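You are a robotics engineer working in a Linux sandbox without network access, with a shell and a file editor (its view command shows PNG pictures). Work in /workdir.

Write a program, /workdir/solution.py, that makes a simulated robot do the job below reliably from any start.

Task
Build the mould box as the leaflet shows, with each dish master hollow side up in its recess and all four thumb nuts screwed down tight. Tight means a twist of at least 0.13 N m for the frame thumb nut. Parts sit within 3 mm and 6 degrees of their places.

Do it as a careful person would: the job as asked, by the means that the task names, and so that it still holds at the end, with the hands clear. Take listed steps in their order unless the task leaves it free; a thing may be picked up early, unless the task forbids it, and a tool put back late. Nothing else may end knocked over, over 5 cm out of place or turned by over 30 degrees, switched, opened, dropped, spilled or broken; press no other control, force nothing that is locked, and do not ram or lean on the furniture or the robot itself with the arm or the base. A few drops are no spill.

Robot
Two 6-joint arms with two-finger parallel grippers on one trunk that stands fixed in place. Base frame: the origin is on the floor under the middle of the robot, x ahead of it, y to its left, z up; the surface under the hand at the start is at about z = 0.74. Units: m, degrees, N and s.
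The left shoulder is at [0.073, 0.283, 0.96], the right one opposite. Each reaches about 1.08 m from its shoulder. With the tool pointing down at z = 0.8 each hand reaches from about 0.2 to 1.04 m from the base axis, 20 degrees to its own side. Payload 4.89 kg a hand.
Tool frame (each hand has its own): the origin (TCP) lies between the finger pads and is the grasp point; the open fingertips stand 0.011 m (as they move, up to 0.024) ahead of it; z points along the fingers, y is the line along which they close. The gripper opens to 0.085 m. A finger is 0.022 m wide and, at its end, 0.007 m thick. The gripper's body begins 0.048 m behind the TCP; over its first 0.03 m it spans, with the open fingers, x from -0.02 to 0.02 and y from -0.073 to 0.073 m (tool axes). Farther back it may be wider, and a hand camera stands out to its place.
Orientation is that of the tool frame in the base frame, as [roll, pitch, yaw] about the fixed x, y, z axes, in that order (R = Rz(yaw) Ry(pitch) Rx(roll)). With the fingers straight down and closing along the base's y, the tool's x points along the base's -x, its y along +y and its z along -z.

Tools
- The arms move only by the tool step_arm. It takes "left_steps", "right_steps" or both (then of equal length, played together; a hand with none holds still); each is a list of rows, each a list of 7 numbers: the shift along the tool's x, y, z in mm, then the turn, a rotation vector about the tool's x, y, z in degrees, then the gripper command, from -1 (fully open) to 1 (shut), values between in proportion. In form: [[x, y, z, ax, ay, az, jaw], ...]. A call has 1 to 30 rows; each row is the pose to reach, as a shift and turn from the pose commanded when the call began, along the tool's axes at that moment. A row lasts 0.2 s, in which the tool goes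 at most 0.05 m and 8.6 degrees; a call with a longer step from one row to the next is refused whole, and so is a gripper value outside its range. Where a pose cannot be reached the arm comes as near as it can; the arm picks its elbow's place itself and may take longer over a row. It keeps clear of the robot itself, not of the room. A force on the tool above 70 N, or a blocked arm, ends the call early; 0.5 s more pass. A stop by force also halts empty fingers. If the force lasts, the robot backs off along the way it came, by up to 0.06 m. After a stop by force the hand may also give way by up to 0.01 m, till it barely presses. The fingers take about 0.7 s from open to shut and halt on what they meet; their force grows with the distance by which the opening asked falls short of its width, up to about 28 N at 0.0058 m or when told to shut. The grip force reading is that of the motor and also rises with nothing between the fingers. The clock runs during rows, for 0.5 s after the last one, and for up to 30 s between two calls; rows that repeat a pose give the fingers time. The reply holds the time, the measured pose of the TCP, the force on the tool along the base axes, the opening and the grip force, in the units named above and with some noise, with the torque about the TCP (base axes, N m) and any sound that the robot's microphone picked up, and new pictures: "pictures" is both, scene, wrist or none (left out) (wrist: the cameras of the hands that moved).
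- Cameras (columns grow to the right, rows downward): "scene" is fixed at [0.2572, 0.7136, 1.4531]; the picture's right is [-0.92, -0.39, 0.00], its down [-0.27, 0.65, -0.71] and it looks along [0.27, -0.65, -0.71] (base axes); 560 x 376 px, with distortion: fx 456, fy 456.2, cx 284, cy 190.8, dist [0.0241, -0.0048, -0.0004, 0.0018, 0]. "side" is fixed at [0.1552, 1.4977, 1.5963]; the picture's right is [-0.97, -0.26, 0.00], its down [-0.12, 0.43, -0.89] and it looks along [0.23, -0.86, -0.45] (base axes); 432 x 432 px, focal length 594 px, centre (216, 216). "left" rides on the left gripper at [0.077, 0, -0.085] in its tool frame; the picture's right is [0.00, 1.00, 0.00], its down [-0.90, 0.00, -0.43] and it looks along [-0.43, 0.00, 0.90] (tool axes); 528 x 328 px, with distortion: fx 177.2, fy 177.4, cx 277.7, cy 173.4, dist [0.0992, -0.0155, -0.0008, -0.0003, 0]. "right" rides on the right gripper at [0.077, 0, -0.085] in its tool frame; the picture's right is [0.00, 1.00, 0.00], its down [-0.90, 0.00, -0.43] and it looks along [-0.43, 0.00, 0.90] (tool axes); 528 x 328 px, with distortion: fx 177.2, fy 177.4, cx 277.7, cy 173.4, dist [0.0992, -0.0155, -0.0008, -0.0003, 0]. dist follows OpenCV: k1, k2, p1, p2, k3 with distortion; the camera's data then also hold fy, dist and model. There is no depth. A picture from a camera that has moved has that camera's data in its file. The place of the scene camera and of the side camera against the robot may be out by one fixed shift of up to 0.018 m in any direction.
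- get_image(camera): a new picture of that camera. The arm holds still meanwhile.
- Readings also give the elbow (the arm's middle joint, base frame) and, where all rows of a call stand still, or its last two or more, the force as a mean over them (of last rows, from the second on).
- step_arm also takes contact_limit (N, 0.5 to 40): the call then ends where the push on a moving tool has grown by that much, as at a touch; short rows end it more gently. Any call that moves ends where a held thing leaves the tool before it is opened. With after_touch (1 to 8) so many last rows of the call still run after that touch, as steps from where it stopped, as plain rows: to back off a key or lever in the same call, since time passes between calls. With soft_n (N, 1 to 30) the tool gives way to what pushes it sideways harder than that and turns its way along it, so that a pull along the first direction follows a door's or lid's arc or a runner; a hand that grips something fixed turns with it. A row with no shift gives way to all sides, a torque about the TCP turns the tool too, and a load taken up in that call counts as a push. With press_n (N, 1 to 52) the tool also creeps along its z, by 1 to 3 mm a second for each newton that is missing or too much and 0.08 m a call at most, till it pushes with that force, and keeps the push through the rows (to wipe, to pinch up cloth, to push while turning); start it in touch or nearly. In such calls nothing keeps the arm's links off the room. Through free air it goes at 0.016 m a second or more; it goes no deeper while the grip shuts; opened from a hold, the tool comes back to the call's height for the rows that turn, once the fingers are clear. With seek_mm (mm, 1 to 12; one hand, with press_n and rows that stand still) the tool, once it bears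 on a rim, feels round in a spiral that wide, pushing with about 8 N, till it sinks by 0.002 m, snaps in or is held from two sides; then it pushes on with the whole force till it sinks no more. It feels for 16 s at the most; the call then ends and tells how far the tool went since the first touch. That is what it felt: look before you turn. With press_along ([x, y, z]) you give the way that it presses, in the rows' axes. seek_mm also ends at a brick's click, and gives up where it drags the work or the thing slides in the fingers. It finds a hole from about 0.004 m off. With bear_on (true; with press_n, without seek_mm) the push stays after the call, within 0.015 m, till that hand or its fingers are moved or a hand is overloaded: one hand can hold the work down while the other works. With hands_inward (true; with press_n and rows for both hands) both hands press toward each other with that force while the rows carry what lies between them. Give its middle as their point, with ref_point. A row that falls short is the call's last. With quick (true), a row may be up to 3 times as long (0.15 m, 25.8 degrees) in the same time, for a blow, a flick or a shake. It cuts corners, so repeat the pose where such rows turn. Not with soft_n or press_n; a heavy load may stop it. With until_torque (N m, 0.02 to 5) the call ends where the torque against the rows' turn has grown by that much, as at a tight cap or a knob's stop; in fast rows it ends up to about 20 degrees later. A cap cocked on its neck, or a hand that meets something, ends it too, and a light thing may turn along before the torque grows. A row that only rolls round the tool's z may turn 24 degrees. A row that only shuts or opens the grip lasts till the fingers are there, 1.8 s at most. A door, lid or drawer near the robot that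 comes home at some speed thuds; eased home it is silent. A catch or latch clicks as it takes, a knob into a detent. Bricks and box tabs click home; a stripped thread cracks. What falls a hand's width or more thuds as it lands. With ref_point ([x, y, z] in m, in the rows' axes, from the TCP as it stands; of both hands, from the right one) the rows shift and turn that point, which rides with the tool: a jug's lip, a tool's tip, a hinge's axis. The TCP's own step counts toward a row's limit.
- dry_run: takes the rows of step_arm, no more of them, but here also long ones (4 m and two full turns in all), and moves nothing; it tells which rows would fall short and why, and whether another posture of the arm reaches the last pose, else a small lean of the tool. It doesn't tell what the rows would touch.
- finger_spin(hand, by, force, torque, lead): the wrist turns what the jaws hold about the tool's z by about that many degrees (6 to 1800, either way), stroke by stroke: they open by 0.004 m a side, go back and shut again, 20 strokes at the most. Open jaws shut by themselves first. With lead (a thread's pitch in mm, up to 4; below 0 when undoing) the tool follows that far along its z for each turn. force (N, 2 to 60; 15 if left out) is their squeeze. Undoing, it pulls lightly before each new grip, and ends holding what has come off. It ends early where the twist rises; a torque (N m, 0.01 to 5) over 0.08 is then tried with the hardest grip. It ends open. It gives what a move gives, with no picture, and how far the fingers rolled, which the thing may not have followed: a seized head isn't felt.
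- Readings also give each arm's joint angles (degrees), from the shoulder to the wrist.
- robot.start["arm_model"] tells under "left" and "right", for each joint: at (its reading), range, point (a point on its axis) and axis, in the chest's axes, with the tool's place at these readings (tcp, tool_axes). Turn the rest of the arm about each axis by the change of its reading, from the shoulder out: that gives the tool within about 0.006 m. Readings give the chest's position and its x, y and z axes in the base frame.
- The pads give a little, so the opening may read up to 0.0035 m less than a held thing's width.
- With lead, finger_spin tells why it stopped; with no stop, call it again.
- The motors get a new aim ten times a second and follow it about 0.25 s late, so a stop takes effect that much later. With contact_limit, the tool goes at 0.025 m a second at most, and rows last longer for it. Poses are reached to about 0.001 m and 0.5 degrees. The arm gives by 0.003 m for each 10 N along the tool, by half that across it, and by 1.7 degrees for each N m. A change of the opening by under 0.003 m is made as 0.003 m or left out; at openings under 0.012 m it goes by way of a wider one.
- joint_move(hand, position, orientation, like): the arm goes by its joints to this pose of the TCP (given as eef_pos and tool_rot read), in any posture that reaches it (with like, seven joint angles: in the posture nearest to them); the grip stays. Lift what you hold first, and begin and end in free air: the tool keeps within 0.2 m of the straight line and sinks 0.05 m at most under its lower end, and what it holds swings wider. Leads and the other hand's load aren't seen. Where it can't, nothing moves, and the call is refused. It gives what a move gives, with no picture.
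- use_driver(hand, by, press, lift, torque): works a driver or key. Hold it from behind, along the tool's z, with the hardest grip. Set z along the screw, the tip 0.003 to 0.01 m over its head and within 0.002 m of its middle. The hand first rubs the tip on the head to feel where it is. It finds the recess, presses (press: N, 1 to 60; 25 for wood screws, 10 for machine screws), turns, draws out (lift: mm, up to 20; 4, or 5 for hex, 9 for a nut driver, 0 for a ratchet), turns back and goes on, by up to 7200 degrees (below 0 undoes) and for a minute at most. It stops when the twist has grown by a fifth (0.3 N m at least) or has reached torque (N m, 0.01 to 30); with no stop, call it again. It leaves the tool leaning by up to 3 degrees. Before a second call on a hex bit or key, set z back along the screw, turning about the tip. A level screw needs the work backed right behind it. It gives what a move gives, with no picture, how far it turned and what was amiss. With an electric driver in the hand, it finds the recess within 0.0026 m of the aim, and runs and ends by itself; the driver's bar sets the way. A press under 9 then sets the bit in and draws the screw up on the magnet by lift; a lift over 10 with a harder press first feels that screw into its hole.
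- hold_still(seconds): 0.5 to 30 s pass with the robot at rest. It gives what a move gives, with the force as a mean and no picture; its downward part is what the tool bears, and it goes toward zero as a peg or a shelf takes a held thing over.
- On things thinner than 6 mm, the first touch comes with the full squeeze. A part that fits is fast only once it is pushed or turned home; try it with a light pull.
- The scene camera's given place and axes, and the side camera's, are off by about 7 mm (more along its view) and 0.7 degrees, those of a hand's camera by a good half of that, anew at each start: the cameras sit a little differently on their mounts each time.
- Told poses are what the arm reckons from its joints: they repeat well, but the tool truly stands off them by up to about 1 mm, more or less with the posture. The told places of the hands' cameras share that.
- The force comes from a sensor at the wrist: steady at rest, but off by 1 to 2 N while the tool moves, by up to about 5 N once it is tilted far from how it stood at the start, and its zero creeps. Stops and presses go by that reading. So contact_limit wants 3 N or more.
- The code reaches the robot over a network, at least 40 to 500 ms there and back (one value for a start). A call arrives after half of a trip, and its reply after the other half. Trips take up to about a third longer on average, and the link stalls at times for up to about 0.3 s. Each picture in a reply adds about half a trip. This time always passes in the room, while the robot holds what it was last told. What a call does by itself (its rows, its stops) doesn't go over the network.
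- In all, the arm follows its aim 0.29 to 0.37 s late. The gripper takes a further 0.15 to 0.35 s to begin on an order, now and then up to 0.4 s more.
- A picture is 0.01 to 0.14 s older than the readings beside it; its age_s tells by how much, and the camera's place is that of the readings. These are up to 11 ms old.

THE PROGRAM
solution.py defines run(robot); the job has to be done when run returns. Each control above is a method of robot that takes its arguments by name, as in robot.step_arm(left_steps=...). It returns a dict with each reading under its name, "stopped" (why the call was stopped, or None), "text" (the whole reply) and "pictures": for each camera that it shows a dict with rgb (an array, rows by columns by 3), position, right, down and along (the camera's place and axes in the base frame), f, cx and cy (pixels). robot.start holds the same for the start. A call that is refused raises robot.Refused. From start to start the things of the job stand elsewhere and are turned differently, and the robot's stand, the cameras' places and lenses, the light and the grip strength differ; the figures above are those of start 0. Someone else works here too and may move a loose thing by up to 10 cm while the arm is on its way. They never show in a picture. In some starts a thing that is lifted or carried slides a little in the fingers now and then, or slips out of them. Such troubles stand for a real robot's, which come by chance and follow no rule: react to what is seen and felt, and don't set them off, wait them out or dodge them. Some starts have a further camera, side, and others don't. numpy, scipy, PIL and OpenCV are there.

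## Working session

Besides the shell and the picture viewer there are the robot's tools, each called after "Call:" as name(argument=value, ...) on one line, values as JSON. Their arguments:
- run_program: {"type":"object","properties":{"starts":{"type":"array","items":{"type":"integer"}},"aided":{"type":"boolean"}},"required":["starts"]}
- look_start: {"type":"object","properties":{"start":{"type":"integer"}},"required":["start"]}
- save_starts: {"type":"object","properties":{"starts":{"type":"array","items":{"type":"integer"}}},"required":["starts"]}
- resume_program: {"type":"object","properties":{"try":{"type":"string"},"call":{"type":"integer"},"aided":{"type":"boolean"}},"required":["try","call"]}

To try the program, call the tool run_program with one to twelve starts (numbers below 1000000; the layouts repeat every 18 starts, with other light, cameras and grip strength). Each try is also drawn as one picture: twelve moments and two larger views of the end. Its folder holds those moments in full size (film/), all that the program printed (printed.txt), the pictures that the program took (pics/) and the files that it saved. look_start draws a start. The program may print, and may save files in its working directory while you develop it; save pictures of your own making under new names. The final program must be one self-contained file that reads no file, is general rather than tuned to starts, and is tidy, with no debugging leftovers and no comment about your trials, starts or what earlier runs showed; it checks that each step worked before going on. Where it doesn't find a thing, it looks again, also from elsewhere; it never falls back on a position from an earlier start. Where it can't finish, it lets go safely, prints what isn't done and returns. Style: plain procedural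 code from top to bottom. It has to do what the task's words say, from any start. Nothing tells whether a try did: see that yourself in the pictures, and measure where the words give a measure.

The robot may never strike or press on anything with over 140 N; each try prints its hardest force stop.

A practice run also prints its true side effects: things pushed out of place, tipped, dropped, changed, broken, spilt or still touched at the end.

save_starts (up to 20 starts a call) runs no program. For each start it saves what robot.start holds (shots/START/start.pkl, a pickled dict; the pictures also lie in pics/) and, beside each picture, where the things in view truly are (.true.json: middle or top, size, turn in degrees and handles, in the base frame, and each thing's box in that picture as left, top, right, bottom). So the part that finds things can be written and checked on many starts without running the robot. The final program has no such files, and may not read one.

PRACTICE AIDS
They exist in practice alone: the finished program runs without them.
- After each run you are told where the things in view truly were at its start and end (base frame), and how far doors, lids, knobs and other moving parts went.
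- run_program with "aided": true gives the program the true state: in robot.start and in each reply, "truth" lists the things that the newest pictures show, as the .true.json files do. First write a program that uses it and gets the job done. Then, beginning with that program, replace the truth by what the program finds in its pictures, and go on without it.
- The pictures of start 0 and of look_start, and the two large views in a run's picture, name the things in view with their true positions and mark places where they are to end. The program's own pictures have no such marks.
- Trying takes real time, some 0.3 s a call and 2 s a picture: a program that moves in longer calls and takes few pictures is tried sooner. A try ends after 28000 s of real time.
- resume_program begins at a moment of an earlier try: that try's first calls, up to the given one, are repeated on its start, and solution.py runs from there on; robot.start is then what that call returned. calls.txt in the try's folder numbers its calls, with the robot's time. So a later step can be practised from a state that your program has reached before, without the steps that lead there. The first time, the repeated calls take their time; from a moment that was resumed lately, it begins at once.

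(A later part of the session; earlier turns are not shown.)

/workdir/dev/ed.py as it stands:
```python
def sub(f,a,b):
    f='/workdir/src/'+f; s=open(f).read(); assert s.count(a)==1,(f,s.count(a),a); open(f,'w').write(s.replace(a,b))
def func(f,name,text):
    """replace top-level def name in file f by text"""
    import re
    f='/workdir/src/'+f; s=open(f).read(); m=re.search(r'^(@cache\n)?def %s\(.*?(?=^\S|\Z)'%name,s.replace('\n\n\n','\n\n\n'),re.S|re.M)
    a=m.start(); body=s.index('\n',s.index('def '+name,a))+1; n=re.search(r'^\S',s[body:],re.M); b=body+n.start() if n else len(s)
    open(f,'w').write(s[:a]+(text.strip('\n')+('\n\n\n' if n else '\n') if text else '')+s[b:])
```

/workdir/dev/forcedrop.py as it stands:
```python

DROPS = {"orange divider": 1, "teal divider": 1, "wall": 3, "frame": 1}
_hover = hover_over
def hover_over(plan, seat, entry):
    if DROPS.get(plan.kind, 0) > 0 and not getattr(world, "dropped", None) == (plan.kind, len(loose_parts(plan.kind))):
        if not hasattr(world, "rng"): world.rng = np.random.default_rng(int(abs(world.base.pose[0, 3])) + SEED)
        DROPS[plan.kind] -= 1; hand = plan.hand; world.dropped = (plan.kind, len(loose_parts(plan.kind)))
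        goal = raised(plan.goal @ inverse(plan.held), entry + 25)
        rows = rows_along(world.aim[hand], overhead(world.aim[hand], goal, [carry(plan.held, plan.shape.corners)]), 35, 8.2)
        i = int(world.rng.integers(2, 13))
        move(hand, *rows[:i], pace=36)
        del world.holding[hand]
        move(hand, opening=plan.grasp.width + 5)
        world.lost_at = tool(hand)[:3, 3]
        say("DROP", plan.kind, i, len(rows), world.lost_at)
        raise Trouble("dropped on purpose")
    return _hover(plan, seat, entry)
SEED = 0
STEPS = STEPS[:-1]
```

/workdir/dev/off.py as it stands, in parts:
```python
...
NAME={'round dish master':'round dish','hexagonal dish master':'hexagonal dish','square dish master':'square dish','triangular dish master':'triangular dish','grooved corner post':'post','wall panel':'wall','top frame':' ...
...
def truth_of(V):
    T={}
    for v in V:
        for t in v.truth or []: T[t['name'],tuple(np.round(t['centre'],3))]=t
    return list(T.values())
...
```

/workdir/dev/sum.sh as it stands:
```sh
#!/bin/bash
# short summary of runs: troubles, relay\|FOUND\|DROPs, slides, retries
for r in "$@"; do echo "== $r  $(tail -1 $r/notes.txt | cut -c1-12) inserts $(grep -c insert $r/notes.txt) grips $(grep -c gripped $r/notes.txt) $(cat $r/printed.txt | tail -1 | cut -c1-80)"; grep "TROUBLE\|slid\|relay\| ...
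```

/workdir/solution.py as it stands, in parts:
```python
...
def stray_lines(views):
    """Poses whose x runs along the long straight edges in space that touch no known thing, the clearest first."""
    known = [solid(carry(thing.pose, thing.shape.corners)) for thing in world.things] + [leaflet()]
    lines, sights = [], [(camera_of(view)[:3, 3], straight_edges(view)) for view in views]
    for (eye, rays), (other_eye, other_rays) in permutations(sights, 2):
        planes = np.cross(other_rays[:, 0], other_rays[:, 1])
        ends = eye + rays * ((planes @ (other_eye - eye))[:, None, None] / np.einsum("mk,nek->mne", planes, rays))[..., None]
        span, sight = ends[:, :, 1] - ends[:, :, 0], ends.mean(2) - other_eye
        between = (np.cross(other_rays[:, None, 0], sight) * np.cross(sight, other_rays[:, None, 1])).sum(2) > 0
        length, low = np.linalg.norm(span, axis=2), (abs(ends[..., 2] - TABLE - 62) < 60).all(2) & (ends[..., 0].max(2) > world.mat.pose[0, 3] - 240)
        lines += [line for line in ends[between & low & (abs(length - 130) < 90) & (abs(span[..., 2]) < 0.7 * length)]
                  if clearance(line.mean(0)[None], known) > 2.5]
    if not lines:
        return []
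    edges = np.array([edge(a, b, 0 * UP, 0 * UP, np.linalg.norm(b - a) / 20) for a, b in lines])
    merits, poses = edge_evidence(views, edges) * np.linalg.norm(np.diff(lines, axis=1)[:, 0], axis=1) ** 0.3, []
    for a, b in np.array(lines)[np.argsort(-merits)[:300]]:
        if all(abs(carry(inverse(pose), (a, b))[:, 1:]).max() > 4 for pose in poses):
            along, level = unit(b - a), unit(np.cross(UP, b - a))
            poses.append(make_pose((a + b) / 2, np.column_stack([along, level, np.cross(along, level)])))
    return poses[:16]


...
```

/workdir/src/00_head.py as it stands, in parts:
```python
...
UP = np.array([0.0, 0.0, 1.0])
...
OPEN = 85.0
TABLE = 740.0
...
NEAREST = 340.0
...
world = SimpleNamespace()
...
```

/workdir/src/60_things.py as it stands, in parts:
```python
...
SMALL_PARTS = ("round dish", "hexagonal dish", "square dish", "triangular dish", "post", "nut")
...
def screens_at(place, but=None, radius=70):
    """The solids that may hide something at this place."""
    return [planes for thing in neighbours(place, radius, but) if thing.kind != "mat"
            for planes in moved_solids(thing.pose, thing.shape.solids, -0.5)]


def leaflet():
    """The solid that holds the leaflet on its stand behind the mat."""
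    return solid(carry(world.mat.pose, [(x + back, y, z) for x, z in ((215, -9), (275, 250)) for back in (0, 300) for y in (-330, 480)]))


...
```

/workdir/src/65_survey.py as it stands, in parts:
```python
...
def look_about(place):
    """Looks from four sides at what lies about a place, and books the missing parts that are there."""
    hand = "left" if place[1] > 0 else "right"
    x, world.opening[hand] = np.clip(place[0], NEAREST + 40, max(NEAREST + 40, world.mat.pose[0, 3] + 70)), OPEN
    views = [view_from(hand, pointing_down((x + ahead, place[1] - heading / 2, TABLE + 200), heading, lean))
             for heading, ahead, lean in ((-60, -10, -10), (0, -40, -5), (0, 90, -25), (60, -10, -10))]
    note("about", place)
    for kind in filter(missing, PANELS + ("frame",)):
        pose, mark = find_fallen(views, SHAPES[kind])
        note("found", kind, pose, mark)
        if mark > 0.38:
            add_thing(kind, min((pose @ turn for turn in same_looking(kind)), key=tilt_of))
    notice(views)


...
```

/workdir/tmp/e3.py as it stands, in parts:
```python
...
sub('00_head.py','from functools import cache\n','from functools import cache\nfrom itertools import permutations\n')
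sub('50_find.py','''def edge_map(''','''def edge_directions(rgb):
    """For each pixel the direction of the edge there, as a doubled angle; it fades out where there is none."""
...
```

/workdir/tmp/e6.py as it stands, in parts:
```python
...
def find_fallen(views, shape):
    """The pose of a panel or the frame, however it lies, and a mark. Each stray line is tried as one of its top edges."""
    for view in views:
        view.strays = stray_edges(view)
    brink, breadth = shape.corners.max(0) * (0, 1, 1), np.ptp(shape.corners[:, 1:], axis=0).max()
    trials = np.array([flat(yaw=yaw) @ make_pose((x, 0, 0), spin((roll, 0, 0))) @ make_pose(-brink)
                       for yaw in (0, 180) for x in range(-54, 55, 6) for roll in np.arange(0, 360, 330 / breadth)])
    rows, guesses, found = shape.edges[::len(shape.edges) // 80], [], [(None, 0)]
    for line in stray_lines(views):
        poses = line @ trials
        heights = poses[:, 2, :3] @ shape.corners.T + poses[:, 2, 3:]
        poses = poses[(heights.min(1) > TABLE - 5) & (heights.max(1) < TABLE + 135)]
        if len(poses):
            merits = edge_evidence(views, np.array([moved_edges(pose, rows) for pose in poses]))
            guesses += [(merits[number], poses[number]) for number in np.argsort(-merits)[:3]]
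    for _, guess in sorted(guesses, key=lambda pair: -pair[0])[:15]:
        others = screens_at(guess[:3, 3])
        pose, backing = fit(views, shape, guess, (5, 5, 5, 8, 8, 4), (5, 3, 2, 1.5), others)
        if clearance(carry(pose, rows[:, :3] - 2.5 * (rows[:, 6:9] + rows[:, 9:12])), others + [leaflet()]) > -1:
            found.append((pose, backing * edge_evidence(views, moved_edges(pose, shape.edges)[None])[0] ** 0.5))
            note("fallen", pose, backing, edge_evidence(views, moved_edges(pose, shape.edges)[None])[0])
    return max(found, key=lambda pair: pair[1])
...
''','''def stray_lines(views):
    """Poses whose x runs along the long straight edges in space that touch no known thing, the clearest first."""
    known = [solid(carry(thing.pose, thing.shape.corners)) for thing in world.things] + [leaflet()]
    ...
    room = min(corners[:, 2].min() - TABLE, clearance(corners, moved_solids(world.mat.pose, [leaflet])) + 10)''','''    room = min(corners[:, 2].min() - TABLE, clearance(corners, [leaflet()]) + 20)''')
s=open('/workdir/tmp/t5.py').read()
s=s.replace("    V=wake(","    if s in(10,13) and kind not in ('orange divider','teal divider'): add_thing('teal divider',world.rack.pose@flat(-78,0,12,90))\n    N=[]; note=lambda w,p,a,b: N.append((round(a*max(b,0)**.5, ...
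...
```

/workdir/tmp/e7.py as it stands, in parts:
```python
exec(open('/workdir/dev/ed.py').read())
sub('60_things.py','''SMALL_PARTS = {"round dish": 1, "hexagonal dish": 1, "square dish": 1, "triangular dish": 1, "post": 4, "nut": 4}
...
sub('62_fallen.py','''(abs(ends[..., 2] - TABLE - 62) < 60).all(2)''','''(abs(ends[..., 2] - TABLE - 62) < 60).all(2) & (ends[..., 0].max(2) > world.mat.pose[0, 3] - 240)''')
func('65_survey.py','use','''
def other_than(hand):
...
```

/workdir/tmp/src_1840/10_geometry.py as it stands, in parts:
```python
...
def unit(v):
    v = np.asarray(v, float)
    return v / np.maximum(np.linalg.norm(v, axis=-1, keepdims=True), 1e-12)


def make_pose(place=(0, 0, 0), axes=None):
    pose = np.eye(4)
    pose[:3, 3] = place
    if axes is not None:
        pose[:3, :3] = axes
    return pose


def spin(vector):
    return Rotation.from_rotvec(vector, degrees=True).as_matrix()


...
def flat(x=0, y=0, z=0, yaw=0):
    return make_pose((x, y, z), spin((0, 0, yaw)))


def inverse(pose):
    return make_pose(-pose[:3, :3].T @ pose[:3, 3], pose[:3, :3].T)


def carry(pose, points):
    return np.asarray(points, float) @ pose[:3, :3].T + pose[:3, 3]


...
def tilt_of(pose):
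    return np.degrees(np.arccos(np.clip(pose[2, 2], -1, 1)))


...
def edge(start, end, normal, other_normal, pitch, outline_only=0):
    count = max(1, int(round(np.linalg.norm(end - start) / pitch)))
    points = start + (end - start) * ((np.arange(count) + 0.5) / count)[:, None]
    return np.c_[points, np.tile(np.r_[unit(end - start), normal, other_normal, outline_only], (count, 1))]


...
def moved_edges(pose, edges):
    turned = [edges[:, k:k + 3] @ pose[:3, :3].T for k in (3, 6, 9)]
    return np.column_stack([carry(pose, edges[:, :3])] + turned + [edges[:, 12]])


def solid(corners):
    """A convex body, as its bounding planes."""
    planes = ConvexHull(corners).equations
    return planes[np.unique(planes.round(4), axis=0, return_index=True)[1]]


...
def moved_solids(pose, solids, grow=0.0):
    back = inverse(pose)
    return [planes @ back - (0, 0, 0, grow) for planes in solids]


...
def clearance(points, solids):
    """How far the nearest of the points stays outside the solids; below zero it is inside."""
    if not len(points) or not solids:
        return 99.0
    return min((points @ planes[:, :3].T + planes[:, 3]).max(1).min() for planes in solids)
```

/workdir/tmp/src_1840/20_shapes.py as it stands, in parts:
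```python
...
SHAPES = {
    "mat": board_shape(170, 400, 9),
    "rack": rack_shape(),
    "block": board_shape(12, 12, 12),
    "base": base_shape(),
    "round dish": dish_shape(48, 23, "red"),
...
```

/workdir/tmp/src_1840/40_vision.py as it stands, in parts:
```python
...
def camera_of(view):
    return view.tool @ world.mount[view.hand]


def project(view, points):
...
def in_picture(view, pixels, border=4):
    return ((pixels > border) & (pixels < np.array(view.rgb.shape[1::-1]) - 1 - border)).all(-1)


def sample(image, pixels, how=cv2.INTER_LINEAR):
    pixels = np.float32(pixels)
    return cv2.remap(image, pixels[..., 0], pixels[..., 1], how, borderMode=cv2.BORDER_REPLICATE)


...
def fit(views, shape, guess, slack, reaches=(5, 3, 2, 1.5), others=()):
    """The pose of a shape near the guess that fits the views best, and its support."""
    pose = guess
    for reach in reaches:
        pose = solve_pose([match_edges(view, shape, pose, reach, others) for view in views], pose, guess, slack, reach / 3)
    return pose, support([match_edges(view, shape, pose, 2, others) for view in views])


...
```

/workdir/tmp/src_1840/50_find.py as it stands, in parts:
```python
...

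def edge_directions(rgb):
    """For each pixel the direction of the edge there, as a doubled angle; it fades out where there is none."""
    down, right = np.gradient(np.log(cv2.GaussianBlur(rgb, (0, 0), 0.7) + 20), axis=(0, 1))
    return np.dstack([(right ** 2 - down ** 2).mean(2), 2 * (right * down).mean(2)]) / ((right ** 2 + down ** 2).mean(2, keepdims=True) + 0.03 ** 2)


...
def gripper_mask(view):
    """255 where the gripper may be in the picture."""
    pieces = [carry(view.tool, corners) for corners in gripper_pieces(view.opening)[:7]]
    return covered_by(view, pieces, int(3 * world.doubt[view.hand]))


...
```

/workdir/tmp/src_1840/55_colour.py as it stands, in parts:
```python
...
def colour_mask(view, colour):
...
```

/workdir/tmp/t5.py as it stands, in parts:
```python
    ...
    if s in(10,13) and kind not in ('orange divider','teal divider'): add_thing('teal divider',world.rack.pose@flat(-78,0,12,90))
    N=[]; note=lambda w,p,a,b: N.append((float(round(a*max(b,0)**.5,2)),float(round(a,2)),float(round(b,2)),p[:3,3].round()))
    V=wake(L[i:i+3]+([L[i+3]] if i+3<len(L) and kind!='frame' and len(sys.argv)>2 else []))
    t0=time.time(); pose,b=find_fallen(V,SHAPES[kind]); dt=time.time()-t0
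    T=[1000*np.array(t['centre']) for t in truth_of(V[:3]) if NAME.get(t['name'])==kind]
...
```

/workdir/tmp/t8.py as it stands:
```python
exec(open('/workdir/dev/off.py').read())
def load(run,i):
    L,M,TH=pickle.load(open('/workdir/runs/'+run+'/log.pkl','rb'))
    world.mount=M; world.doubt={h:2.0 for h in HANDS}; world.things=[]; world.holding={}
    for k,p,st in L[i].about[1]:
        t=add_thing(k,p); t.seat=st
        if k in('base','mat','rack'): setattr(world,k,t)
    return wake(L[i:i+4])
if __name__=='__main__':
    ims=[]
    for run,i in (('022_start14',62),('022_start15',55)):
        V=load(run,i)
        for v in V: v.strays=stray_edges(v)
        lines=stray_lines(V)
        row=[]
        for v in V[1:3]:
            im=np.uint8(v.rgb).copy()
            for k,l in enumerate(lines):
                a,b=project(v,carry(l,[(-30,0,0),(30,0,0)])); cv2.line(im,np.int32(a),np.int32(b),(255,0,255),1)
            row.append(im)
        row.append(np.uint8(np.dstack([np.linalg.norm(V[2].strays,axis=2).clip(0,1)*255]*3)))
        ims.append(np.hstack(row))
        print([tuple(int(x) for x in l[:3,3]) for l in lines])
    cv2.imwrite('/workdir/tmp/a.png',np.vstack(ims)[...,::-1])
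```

View /workdir/tmp/a.png

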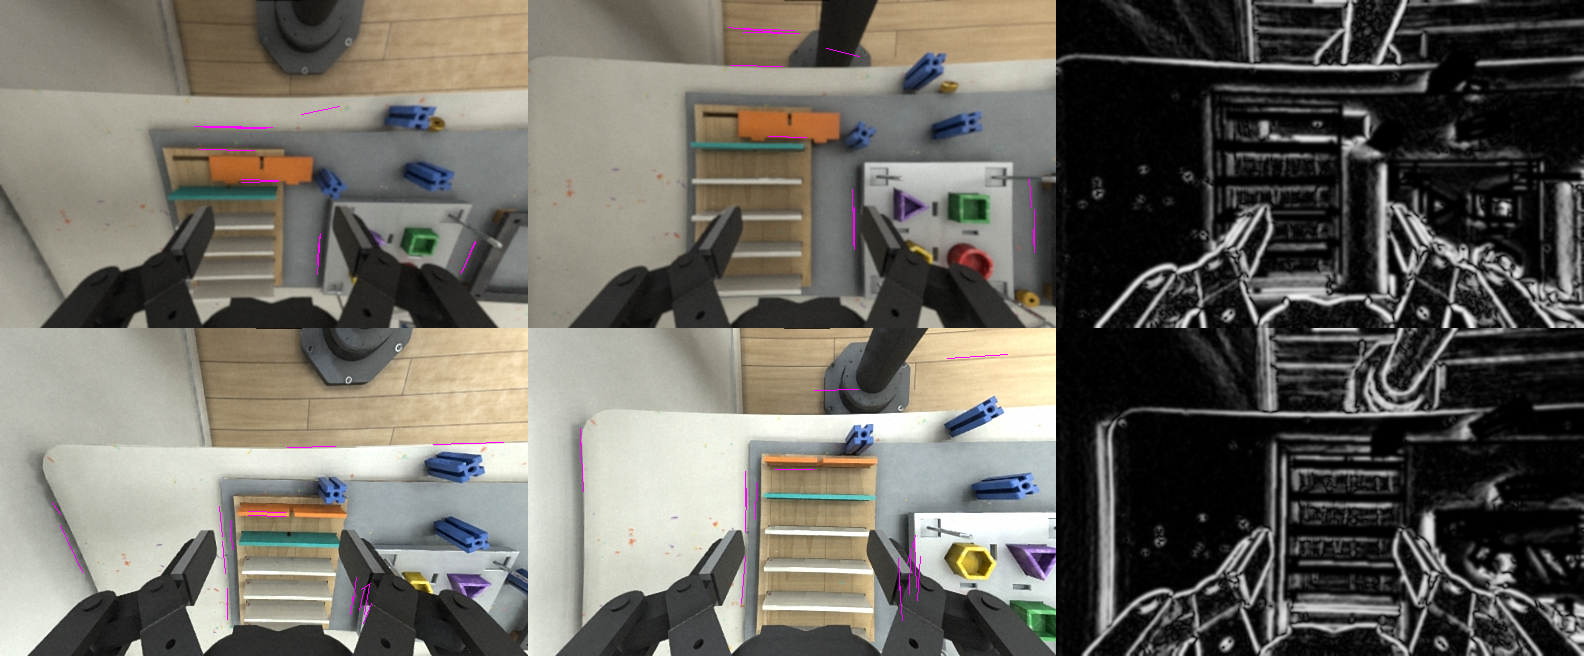

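```bash
cd /workdir && cat > src/62_fallen.py <<'EOF'


# ---------------------------------------------------------------- finding a panel or the frame wherever it has fallen

def tone_mask(view, kind):
    """Where a view has the colour of this kind; the walls are light, the frame is dark."""
    if SHAPES[kind].colour:
        return colour_mask(view, SHAPES[kind].colour)
    brightness = view.hsv[..., 2] / np.percentile(view.hsv[..., 2], 90)
    return np.uint8((view.hsv[..., 1] < 0.25) & (brightness > 0.68 if kind == "wall" else brightness < 0.5))


def straight_edges(view):
    """The lines of sight to both ends of each long straight edge that borders on the tone."""
    plain, tone = (cv2.undistort(np.uint8(image), view.lens, view.bend) for image in (view.rgb, cv2.dilate(view.tone, np.ones((5, 5)))))
    ends = np.vstack([cv2.createLineSegmentDetector().detect(channel)[0].reshape(-1, 2, 2) for channel in cv2.split(plain)[::2]])
    borders = sample(tone, np.linspace(ends[:, 0], ends[:, 1], 9)).mean(0) > 0.6
    ends = ends[borders & (np.linalg.norm(ends[:, 0] - ends[:, 1], axis=1) > 20)]
    return np.dstack([ends, np.ones(ends.shape[:2])]) @ np.linalg.inv(view.lens).T @ camera_of(view)[:3, :3].T


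def within(edges, depth):
    """Points that lie this deep in a body, behind its edges."""
    return edges[..., :3] - depth * (edges[..., 6:9] + edges[..., 9:12])


def evidence(views, edges):
    """For each set of edge rows, how well the views show edges there, and how much of the tone just within them."""
    lined, toned, count = 0, 0, 0.1 * len(views) * edges.shape[1]
    for view in views:
        pixels, sight = project(view, edges[..., :3]), camera_of(view)[:3, 3] - edges[..., :3]
        along, field = unit(project(view, edges[..., :3] + edges[..., 3:6]) - pixels), sample(view.field, pixels)
        seen = in_picture(view, pixels) & (sample(view.gripper, pixels) == 0)
        seen &= np.maximum((sight * edges[..., 6:9]).sum(2), (sight * edges[..., 9:12]).sum(2)) >= 0
        match = field[..., 0] * (along[..., 1] ** 2 - along[..., 0] ** 2) - 2 * field[..., 1] * along.prod(2)
        lined, count = lined + (match * seen).sum(1), count + seen.sum(1)
        toned = toned + (sample(view.tone, project(view, within(edges, 3))) * seen).sum(1)
    return lined / count, toned / count


def stray_lines(views):
    """Poses whose x runs along the long straight edges in space that touch no known thing, the clearest first."""
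    known = [solid(carry(thing.pose, thing.shape.corners)) for thing in world.things] + [leaflet()]
    lines, sights = [], [(camera_of(view)[:3, 3], straight_edges(view)) for view in views]
    for (eye, rays), (other_eye, other_rays) in permutations(sights, 2):
        planes = np.cross(other_rays[:, 0], other_rays[:, 1])
        ends = eye + rays * ((planes @ (other_eye - eye))[:, None, None] / np.einsum("mk,nek->mne", planes, rays))[..., None]
        span, sight = ends[:, :, 1] - ends[:, :, 0], ends.mean(2) - other_eye
        between = (np.cross(other_rays[:, None, 0], sight) * np.cross(sight, other_rays[:, None, 1])).sum(2) > 0
        about = (abs(carry(inverse(world.mat.pose), ends) - (0, 0, 53)) < (250, 500, 60)).all((2, 3))
        length = np.linalg.norm(span, axis=2)
        lines += [line for line in ends[between & about & (abs(length - 125) < 95) & (abs(span[..., 2]) < 0.7 * length)]
                  if clearance(line.mean(0)[None], known) > 2.5]
    if not lines:
        return []
    lengths, poses = np.linalg.norm(np.diff(lines, axis=1)[:, 0], axis=1), []
    lined = evidence(views, np.array([edge(*line, 0 * UP, 0 * UP, length / 20) for line, length in zip(lines, lengths)]))[0]
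    for a, b in np.array(lines)[np.argsort(-lined * lengths ** 0.3)[:400]]:
        if all(abs(carry(inverse(pose), (a, b))[:, 1:]).max() > 4 for pose in poses):
            along, level = unit(b - a), unit(np.cross(UP, b - a))
            poses.append(make_pose((a + b) / 2, np.column_stack([along, level, np.cross(along, level)])))
    return poses[:24]


def find_fallen(views, kind):
    """The pose of a panel or the frame, however it lies, and a mark. Each stray line is tried as one of its top edges."""
    for view in views:
        view.tone, view.gripper = tone_mask(view, kind), gripper_mask(view)
        view.field = cv2.GaussianBlur(edge_directions(view.rgb, 0.07), (0, 0), 1.5)
    shape, guesses, found = SHAPES[kind], [], [(None, 0)]
    brink, breadth = shape.corners.max(0) * (0, 1, 1), np.ptp(shape.corners[:, 1:], axis=0).max()
    trials = np.array([flat(yaw=yaw) @ make_pose((x, 0, 0), spin((roll, 0, 0))) @ make_pose(-brink)
                       for yaw in (0, 180) for x in range(-60, 61, 6) for roll in np.arange(0, 360, 330 / breadth)])
    rows = shape.edges[::len(shape.edges) // 80]
    for line in stray_lines(views):
        poses, others = line @ trials, screens_at(line[:3, 3], radius=120)
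        heights = poses[:, 2, :3] @ shape.corners.T + poses[:, 2, 3:]
        poses = poses[(heights.min(1) > TABLE - 5) & (heights.max(1) < TABLE + 135)]
        if len(poses):
            edges = np.array([moved_edges(pose, rows) for pose in poses])
            merits = np.prod(evidence(views, edges), axis=0)
            guesses += [(merits[k], poses[k]) for k in np.argsort(-merits)[:12] if clearance(within(edges[k], 3), others) > -2][:3]
    for _, guess in sorted(guesses, key=lambda pair: -pair[0])[:15]:
        others = screens_at(guess[:3, 3])
        pose, backing = fit(views, shape, guess, (5, 5, 5, 8, 8, 4), (5, 3, 2, 1.5), others)
        edges = moved_edges(pose, shape.edges)
        if clearance(within(edges, 3), others + [leaflet()]) > -1:
            found.append((pose, backing * evidence(views, edges[None])[1][0] ** 0.5))
            note("fallen", pose, backing, *evidence(views, edges[None]))
    return max(found, key=lambda pair: pair[1])
EOF
cat > tmp/e8.py <<'EOF'
exec(open('/workdir/dev/ed.py').read())
sub('50_find.py','def edge_directions(rgb):','def edge_directions(rgb, faint=0.03):')
sub('50_find.py','+ 0.03 ** 2)','+ faint ** 2)')
sub('50_find.py','it fades out where there is none.','it fades out where the edge is faint.')
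sub('65_survey.py','find_fallen(views, SHAPES[kind])','find_fallen(views, kind)')
s=open('/workdir/tmp/t5.py').read()
s=s.replace('find_fallen(V,SHAPES[kind])','find_fallen(V,kind)').replace('note=lambda w,p,a,b: N.append((float(round(a*max(b,0)**.5,2)),float(round(a,2)),float(round(b,2)),','note=lambda w,p,a,l,b: N.append((round(float(a*b[0]**.5),2),round(float(a),2),round(float(l[0]),2),')
open('/workdir/tmp/t5.py','w').write(s)
EOF
python3 tmp/e8.py; cat > tmp/t9.py <<'EOF'
exec(open('/workdir/tmp/t8.py').read().split("if __name__")[0])
def test(run,i,kind):
    global note
    V=load(run,i); N=[]
    note=lambda w,p,a,l,b: N.append((round(float(a*b[0]**.5),2),round(float(a),2),round(float(l[0]),2),p[:3,3]))
    t0=time.time(); pose,b=find_fallen(V,kind); dt=time.time()-t0
    T=[1000*np.array(t['centre']) for t in truth_of(V) if NAME.get(t['name'])==kind]
    if pose is None: return print(run,i,kind,None)
    e=min((pose[:3,3]-c for c in T),key=np.linalg.norm) if T else None
    N.sort(key=lambda n:-n[0])
    print(run,i,kind,e,'tilt %.0f'%tilt_of(pose),'%.0fs'%dt,N[0][:3],[n[:3] for n in N if np.linalg.norm(n[3]-pose[:3,3])>8][:1],flush=True)
if __name__=='__main__':
    for i in (62,66,70,74,78,82): test('022_start14',i,'orange divider')
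    for i in (55,59): test('022_start15',i,'orange divider')
EOF
(OMP_NUM_THREADS=1 python3 -W ignore tmp/t9.py > tmp/o1.txt 2>&1 &); for s in 9 10 12 13; do OMP_NUM_THREADS=1 python3 -W ignore tmp/t5.py $s > tmp/o$s.txt 2>&1 & done; wait; cat tmp/o{1,9,10,12,13}.txt
```

```text
022_start14 62 orange divider [0.2 0.4 1.2] tilt 89 12s (0.83, 0.89, 0.29) []
022_start14 66 orange divider [0.5 0.3 1.9] tilt 89 13s (0.82, 0.87, 0.29) []
022_start14 70 orange divider [0.6 1.1 0.5] tilt 90 10s (0.71, 0.83, 0.31) [(0.47, 0.55, 0.26)]
022_start14 74 orange divider [0.4 0.9 0.5] tilt 88 9s (0.65, 0.75, 0.33) [(0.5, 0.6, 0.3)]
022_start14 78 orange divider [0.1 0.5 0.6] tilt 89 15s (0.77, 0.83, 0.31) []
022_start14 82 orange divider [0.9 1.1 0.9] tilt 90 4s (0.61, 0.79, 0.22) [(0.42, 0.54, 0.14)]
022_start15 55 orange divider [ 0.5 -1.1  0.9] tilt 1 14s (0.8, 0.85, 0.27) []
9 27 orange divider 0.71 [-0.6  0.6  2.3] tilt 5 14s [(0.71, 0.77, 0.27)] [(0.65, 0.71, 0.26)]
9 35 wall 0.82 [ 0.9  0.  -0.2] tilt 90 14s [(0.82, 0.88, 0.55)] [(0.68, 0.77, 0.32)]
9 41 wall 0.81 [ 0.7 -0.3 -0.6] tilt 90 12s [(0.81, 0.88, 0.45)] [(0.5, 0.55, 0.22)]
9 48 wall 0.79 [-0.9 -0.1 -1.1] tilt 90 13s [(0.79, 0.85, 0.5)] []
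9 55 wall 0.77 [ 0.5 -0.4  0.5] tilt 90 10s [(0.77, 0.83, 0.41)] []
9 61 frame 0.82 [-0.3  0.1 -0.6] tilt 153 12s [(0.82, 0.92, 0.35)] []
10 27 orange divider 0.78 [ 0.4 -0.3 -0.3] tilt 109 8s [(0.78, 0.83, 0.38)] [(0.47, 0.59, 0.25)]
10 36 wall 0.80 [ 0.9  0.1 -0.3] tilt 17 12s [(0.8, 0.91, 0.32)] []
10 42 wall None 14s
10 48 wall 0.83 [-0.   0.1 -1.3] tilt 91 10s [(0.83, 0.89, 0.41)] []
10 54 wall 0.86 [ 0.9 -0.2 -1.4] tilt 1 12s [(0.86, 0.92, 0.41)] [(0.79, 0.86, 0.33)]
10 60 frame 0.79 [ 0.4 -0.5 -0.2] tilt 6 13s [(0.79, 0.85, 0.35)] [(0.5, 0.66, 0.22)]
12 27 orange divider 0.76 [1.3 0.7 1.8] tilt 9 11s [(0.76, 0.82, 0.32)] [(0.62, 0.71, 0.34)]
12 33 teal divider None 4s
12 39 wall 0.83 [-0.7  0.5  2.2] tilt 3 12s [(0.83, 0.89, 0.41)] [(0.52, 0.63, 0.38)]
12 45 wall None 10s
12 53 wall 0.85 [ 0.1 -0.3 -0.2] tilt 83 11s [(0.85, 0.91, 0.54)] []
12 59 wall 0.65 [-0.1 -0.7 -0.3] tilt 110 12s [(0.65, 0.7, 0.41)] []
12 65 frame 0.74 [-0.1 -0.5 -0.3] tilt 0 12s [(0.74, 0.8, 0.33)] [(0.47, 0.5, 0.26)]
13 27 orange divider 0.79 [-0.8 -0.5 -0.4] tilt 118 8s [(0.79, 0.85, 0.35)] []
13 33 teal divider 0.79 [-0.3 -0.4 -1.7] tilt 3 10s [(0.79, 0.87, 0.33)] []
13 39 wall 0.84 [-0.3  0.2 -0.6] tilt 87 14s [(0.84, 0.9, 0.41)] []
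13 45 wall 0.86 [-0.1  0.3 -1.3] tilt 90 12s [(0.86, 0.93, 0.49)] []
13 51 wall 0.79 [ 4.  -2.6 -4.6] tilt 8 13s [(0.79, 0.84, 0.27)] [(0.71, 0.76, 0.25)]
13 57 wall 0.84 [ 0.2  0.3 -1.4] tilt 93 12s [(0.84, 0.9, 0.39)] [(0.72, 0.8, 0.43)]
13 63 frame 0.79 [ 0.3  0.4 -0.4] tilt 5 8s [(0.79, 0.85, 0.37)] [(0.56, 0.66, 0.28)]
```

```bash
cd /workdir && sed -e 's/^    t0=time.time(); pose,b=find_fallen/    if (s,i) not in ((10,42),(12,33),(12,45)):\n        T=[t for t in truth_of(V[:3]) if NAME.get(t["name"])==kind]; continue\n    _cl=clearance\n    def clearance(p,so):\n        r=_cl(p,so)\n        if len(p)>200: print("   cl %.1f"%r,p.mean(0),[t.kind for t in world.things if _cl(p,moved_solids(t.pose,t.shape.solids,-.5))<-1])\n        return r\n    t0=time.time(); pose,b=find_fallen/' -e 's/^    T=\[1000/    clearance=_cl; print([tuple(int(x) for x in l[:3,3]) for l in stray_lines(V)][:8],[t["centre"] for t in truth_of(V[:3]) if NAME.get(t["name"])==kind][:3])\n    T=[1000/' tmp/t5.py > tmp/t5b.py; python3 -W ignore tmp/t5b.py 10 | uniq | cut -c1-250 | tail -6 & python3 -W ignore tmp/t5b.py 12 > tmp/o.txt; wait; uniq tmp/o.txt | cut -c1-250 | head -24
```

```text
   cl 3.7 [ 532.7 -134.8  775.9] []
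   cl -3.2 [ 480.6 -190.2  769.9] ['post']
   cl -6.9 [ 544.5 -302.5  774.3] ['rack', 'wall']
   cl -6.9 [ 544.2 -302.   775.2] ['rack', 'wall']
[(545, -299, 780), (538, -294, 802), (538, -288, 802), (547, -299, 773), (550, -300, 765), (600, -304, 781), (602, -307, 779), (489, -220, 768)] [[0.533, -0.135, 0.776], [0.481, -0.19, 0.771], [0.536, -0.296, 0.775]]
10 42 wall 0.77 [-0.3  0.2 -0.1] tilt 97 5s [(0.77, 0.83, 0.37)] []
   cl 1.3 [ 475.1 -135.4  770.6] []
   cl 1.3 [ 475.1 -135.4  770.7] []
   cl 1.3 [ 475.1 -135.4  770.6] []
   cl 1.3 [ 475.1 -135.4  770.7] []
   cl 1.3 [ 475.1 -135.4  770.6] []
   cl 2.0 [ 479.1 -140.1  771.3] []
   cl 2.0 [ 479.1 -140.2  771.2] []
   cl 2.0 [ 479.1 -140.1  771.4] []
   cl -1.9 [ 473.  -218.9  779.4] ['wall', 'wall']
   cl -1.9 [ 473.  -218.9  779.6] ['wall', 'wall']
   cl -2.1 [ 419.1 -158.7  761.6] ['mat', 'wall']
[(489, -154, 772), (415, -163, 769), (454, -179, 779), (419, -193, 766)] [[0.475, -0.135, 0.771]]
12 33 teal divider 0.80 [ 0.2 -0.6 -0.3] tilt 89 2s [(0.8, 0.86, 0.37)] []
   cl 2.7 [ 484.6 -227.6  773.1] []
   cl 2.4 [ 484.6 -227.6  772.8] []
   cl 2.9 [ 484.6 -227.6  773.2] []
   cl 2.5 [ 484.6 -227.6  772.9] []
   cl 0.9 [ 441.7 -234.6  771.4] []
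   cl -2.7 [ 617.1 -272.3  771.6] ['mat', 'wall', 'post']
   cl 2.6 [ 484.6 -227.6  773. ] []
   cl -2.9 [ 617.9 -259.8  770.6] ['mat', 'wall', 'post']
   cl 0.9 [ 482.3 -226.6  780.7] []
   cl 2.5 [ 484.6 -227.6  772.9] []
   cl -3.8 [ 617.8 -274.   771.8] ['mat', 'wall', 'post']
```

```bash
cd /workdir && cat > tmp/e9.py <<'EOF'
exec(open('/workdir/dev/ed.py').read())
sub('62_fallen.py','''    rows = shape.edges[::len(shape.edges) // 80]
''','''    rows = shape.edges[::len(shape.edges) // 80]
    firm = [planes for thing in world.things if thing.kind not in SMALL_PARTS or thing.seat is not None
            for planes in moved_solids(thing.pose, thing.shape.solids, -0.5)] + [leaflet()]
''')
sub('62_fallen.py','poses, others = line @ trials, screens_at(line[:3, 3], radius=120)','poses = line @ trials')
sub('62_fallen.py','clearance(within(edges[k], 3), others) > -2','clearance(within(edges[k], 3), firm) > -2')
sub('62_fallen.py','''        others = screens_at(guess[:3, 3])
''','')
sub('62_fallen.py','(5, 3, 2, 1.5), others)','(5, 3, 2, 1.5), screens_at(guess[:3, 3]))')
sub('62_fallen.py','others + [leaflet()]) > -1','firm) > -1')
sub('65_survey.py','if mark > 0.38:','if mark > 0.62:')
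sub('65_survey.py','''    hand = "left" if place[1] > 0 else "right"
    x, world.opening[hand] = np.clip(place[0], NEAREST + 40, max(NEAREST + 40, world.mat.pose[0, 3] + 70)), OPEN
''','''    hand, middle = "left" if place[1] > 0 else "right", world.mat.pose[:2, 3]
    x, y = np.maximum(np.minimum(place[:2], middle + (70, 400)), (NEAREST + 40, max(middle[1] - 400, -440)))
    world.opening[hand] = OPEN
''')
sub('65_survey.py','place[1] - heading / 2','y - heading / 2')
EOF
python3 tmp/e9.py; python3 dev/mkstate.py runs/022_start14 226; echo 'DROPS["orange divider"]=0' > tmp/x.py; dev/build.sh dev/log.py dev/forcedrop.py tmp/state.py tmp/x.py
```

```text
(no output)
```

Call:
resume_program(try="022_start14", call=226, aided=true)

```text
start 14: the program crashed; ended at 1188 s after 448 calls; force stops 0; side effects: none; picture: runs/023_start14/film.png
truly, at the start (base frame, m): mould box base middle [0.626, 0.064, 0.792], turned -90.0 degrees; round dish master middle [0.415, 0.359, 0.761], turned -84.0 degrees; hexagonal dish master middle [0.397, 0.171, 0.759], turned -60.0 degrees; square dish master middle [0.424, 0.479, 0.758], turned -109.0 degrees; triangular dish master middle [0.472, 0.241, 0.761], turned -1.0 degrees; orange divider middle [0.443, -0.22, 0.773], turned -90.0 degrees; teal divider middle [0.495, -0.221, 0.773], turned -90.0 degrees; grooved corner post middle [0.386, 0.291, 0.767], turned -95.0 degrees; grooved corner post middle [0.467, 0.086, 0.776], turned 6.0 degrees; grooved corner post middle [0.479, -0.055, 0.776], turned 61.0 degrees; grooved corner post middle [0.382, 0.042, 0.767], turned -6.0 degrees; wall panel middle [0.547, -0.221, 0.775], turned -90.0 degrees; wall panel middle [0.599, -0.221, 0.775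], turned -90.0 degrees; wall panel middle [0.651, -0.221, 0.775], turned -90.0 degrees; wall panel middle [0.703, -0.222, 0.775], turned -90.0 degrees; top frame middle [0.636, 0.334, 0.765], turned -90.0 degrees
truly, at the end (base frame, m): mould box base middle [0.626, 0.064, 0.792], turned -90.0 degrees; round dish master middle [0.667, 0.103, 0.778], turned -94.0 degrees; hexagonal dish master middle [0.667, 0.024, 0.778], turned -31.0 degrees; square dish master middle [0.587, 0.104, 0.778], turned -90.0 degrees; triangular dish master middle [0.578, 0.014, 0.778], turned 29.0 degrees; orange divider middle [0.627, 0.064, 0.788], turned -90.0 degrees; teal divider middle [0.627, 0.064, 0.788], turned 0.0 degrees; grooved corner post middle [0.712, 0.149, 0.794], turned -90.0 degrees; grooved corner post middle [0.542, 0.149, 0.794], turned 1.0 degrees; grooved corner post middle [0.541, -0.021, 0.794], turned 90.0 degrees; grooved corner post middle [0.711, -0.022, 0.794], turned 0.0 degrees; wall panel middle [0.627, -0.021, 0.796], turned 180.0 degrees; wall panel middle [0.628, 0.149, 0.796], turned 180.0 degrees; wall panel middle [0.542, 0.064, 0.796], turned -91.0 degrees; wall panel middle [0.768, 0.035, 0.764], turned -178.0 degrees; top frame middle [0.636, 0.334, 0.765], turned -90.0 degrees
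Traceback (most recent call last):
  File "solution.py", line 1724, in run
    try: _run(robot)
         ~~~~^^^^^^^
  File "solution.py", line 1666, in run
    build()
    ~~~~~^^
  File "solution.py", line 1646, in build
    fetch_and_fit(kind, entry, free_seats(kind, seats))
    ~~~~~~~~~~~~~^^^^^^^^^^^^^^^^^^^^^^^^^^^^^^^^^^^^^^
  File "solution.py", line 1698, in fetch_and_fit
    snapshot(); say("STEP", kind); return _fetch(kind, *a)
                                          ~~~~~~^^^^^^^^^^
  File "solution.py", line 1609, in fetch_and_fit
    search(kind)
    ~~~~~~^^^^^^
  File "solution.py", line 1729, in search
    if world.searches > 1: raise RuntimeError("too many searches")
                           ^^^^^^^^^^^^^^^^^^^^^^^^^^^^^^^^^^^^^^^
RuntimeError: too many searches
```

```bash
cd /workdir && ls && wc -l src/*.py && N=40 dev/sum.sh runs/023_start14
```

```text
__pycache__
dev
pics
runs
shots
solution.py
src
start0
tmp
   30 src/00_head.py
  151 src/10_geometry.py
  122 src/20_shapes.py
  110 src/30_motion.py
  148 src/40_vision.py
   85 src/50_find.py
  119 src/55_colour.py
  131 src/60_things.py
   91 src/62_fallen.py
   93 src/65_survey.py
  146 src/70_plan.py
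  163 src/80_handle.py
  178 src/85_build.py
  104 src/90_job.py
 1671 total
== runs/023_start14   inserts 19 grips 15 RuntimeError: too many searches
  396 #226 SEARCH
  410 #234   FOUND orange divider (array([ 461.6, -163.7,  768.3]), 'tilt 89') 0.81
  440 #247 relay orange divider right cost 87 open 62.00 width 46.0 heading 89 lean 1 -> heading 0 [480.   0. 950.]
  555 #312     heard thud
  555 #312 DROP teal divider 10 18 [549.3 -67.6 914.2]
  555 #312 TROUBLE dropped on purpose
  571 #321   FOUND teal divider (array([564.3, -86.3, 786.4]), 'tilt 4') 0.81
  891 #506     heard thud
  891 #506 DROP wall 7 18 [ 561.1 -187.4  915.4]
  891 #506 TROUBLE dropped on purpose
  905 #514   FOUND wall (array([ 566.2, -178.9,  789.8]), 'tilt 0') 0.81
  999 #567 DROP wall 4 15 [ 598.8 -242.4  915.4]
  999 #567 TROUBLE dropped on purpose
 1014 #575   FOUND wall (array([ 600.2, -221.9,  775. ]), 'tilt 2') 0.75
 1106 #628 DROP wall 11 18 [645.7 -14.4 916.6]
 1106 #628 TROUBLE dropped on purpose
 1120 #636   FOUND wall (array([520.2,  59.4, 821.4]), 'tilt 82') 0.39
    if world.searches > 1: raise RuntimeError("too many searches")
RuntimeError: too many searches
```

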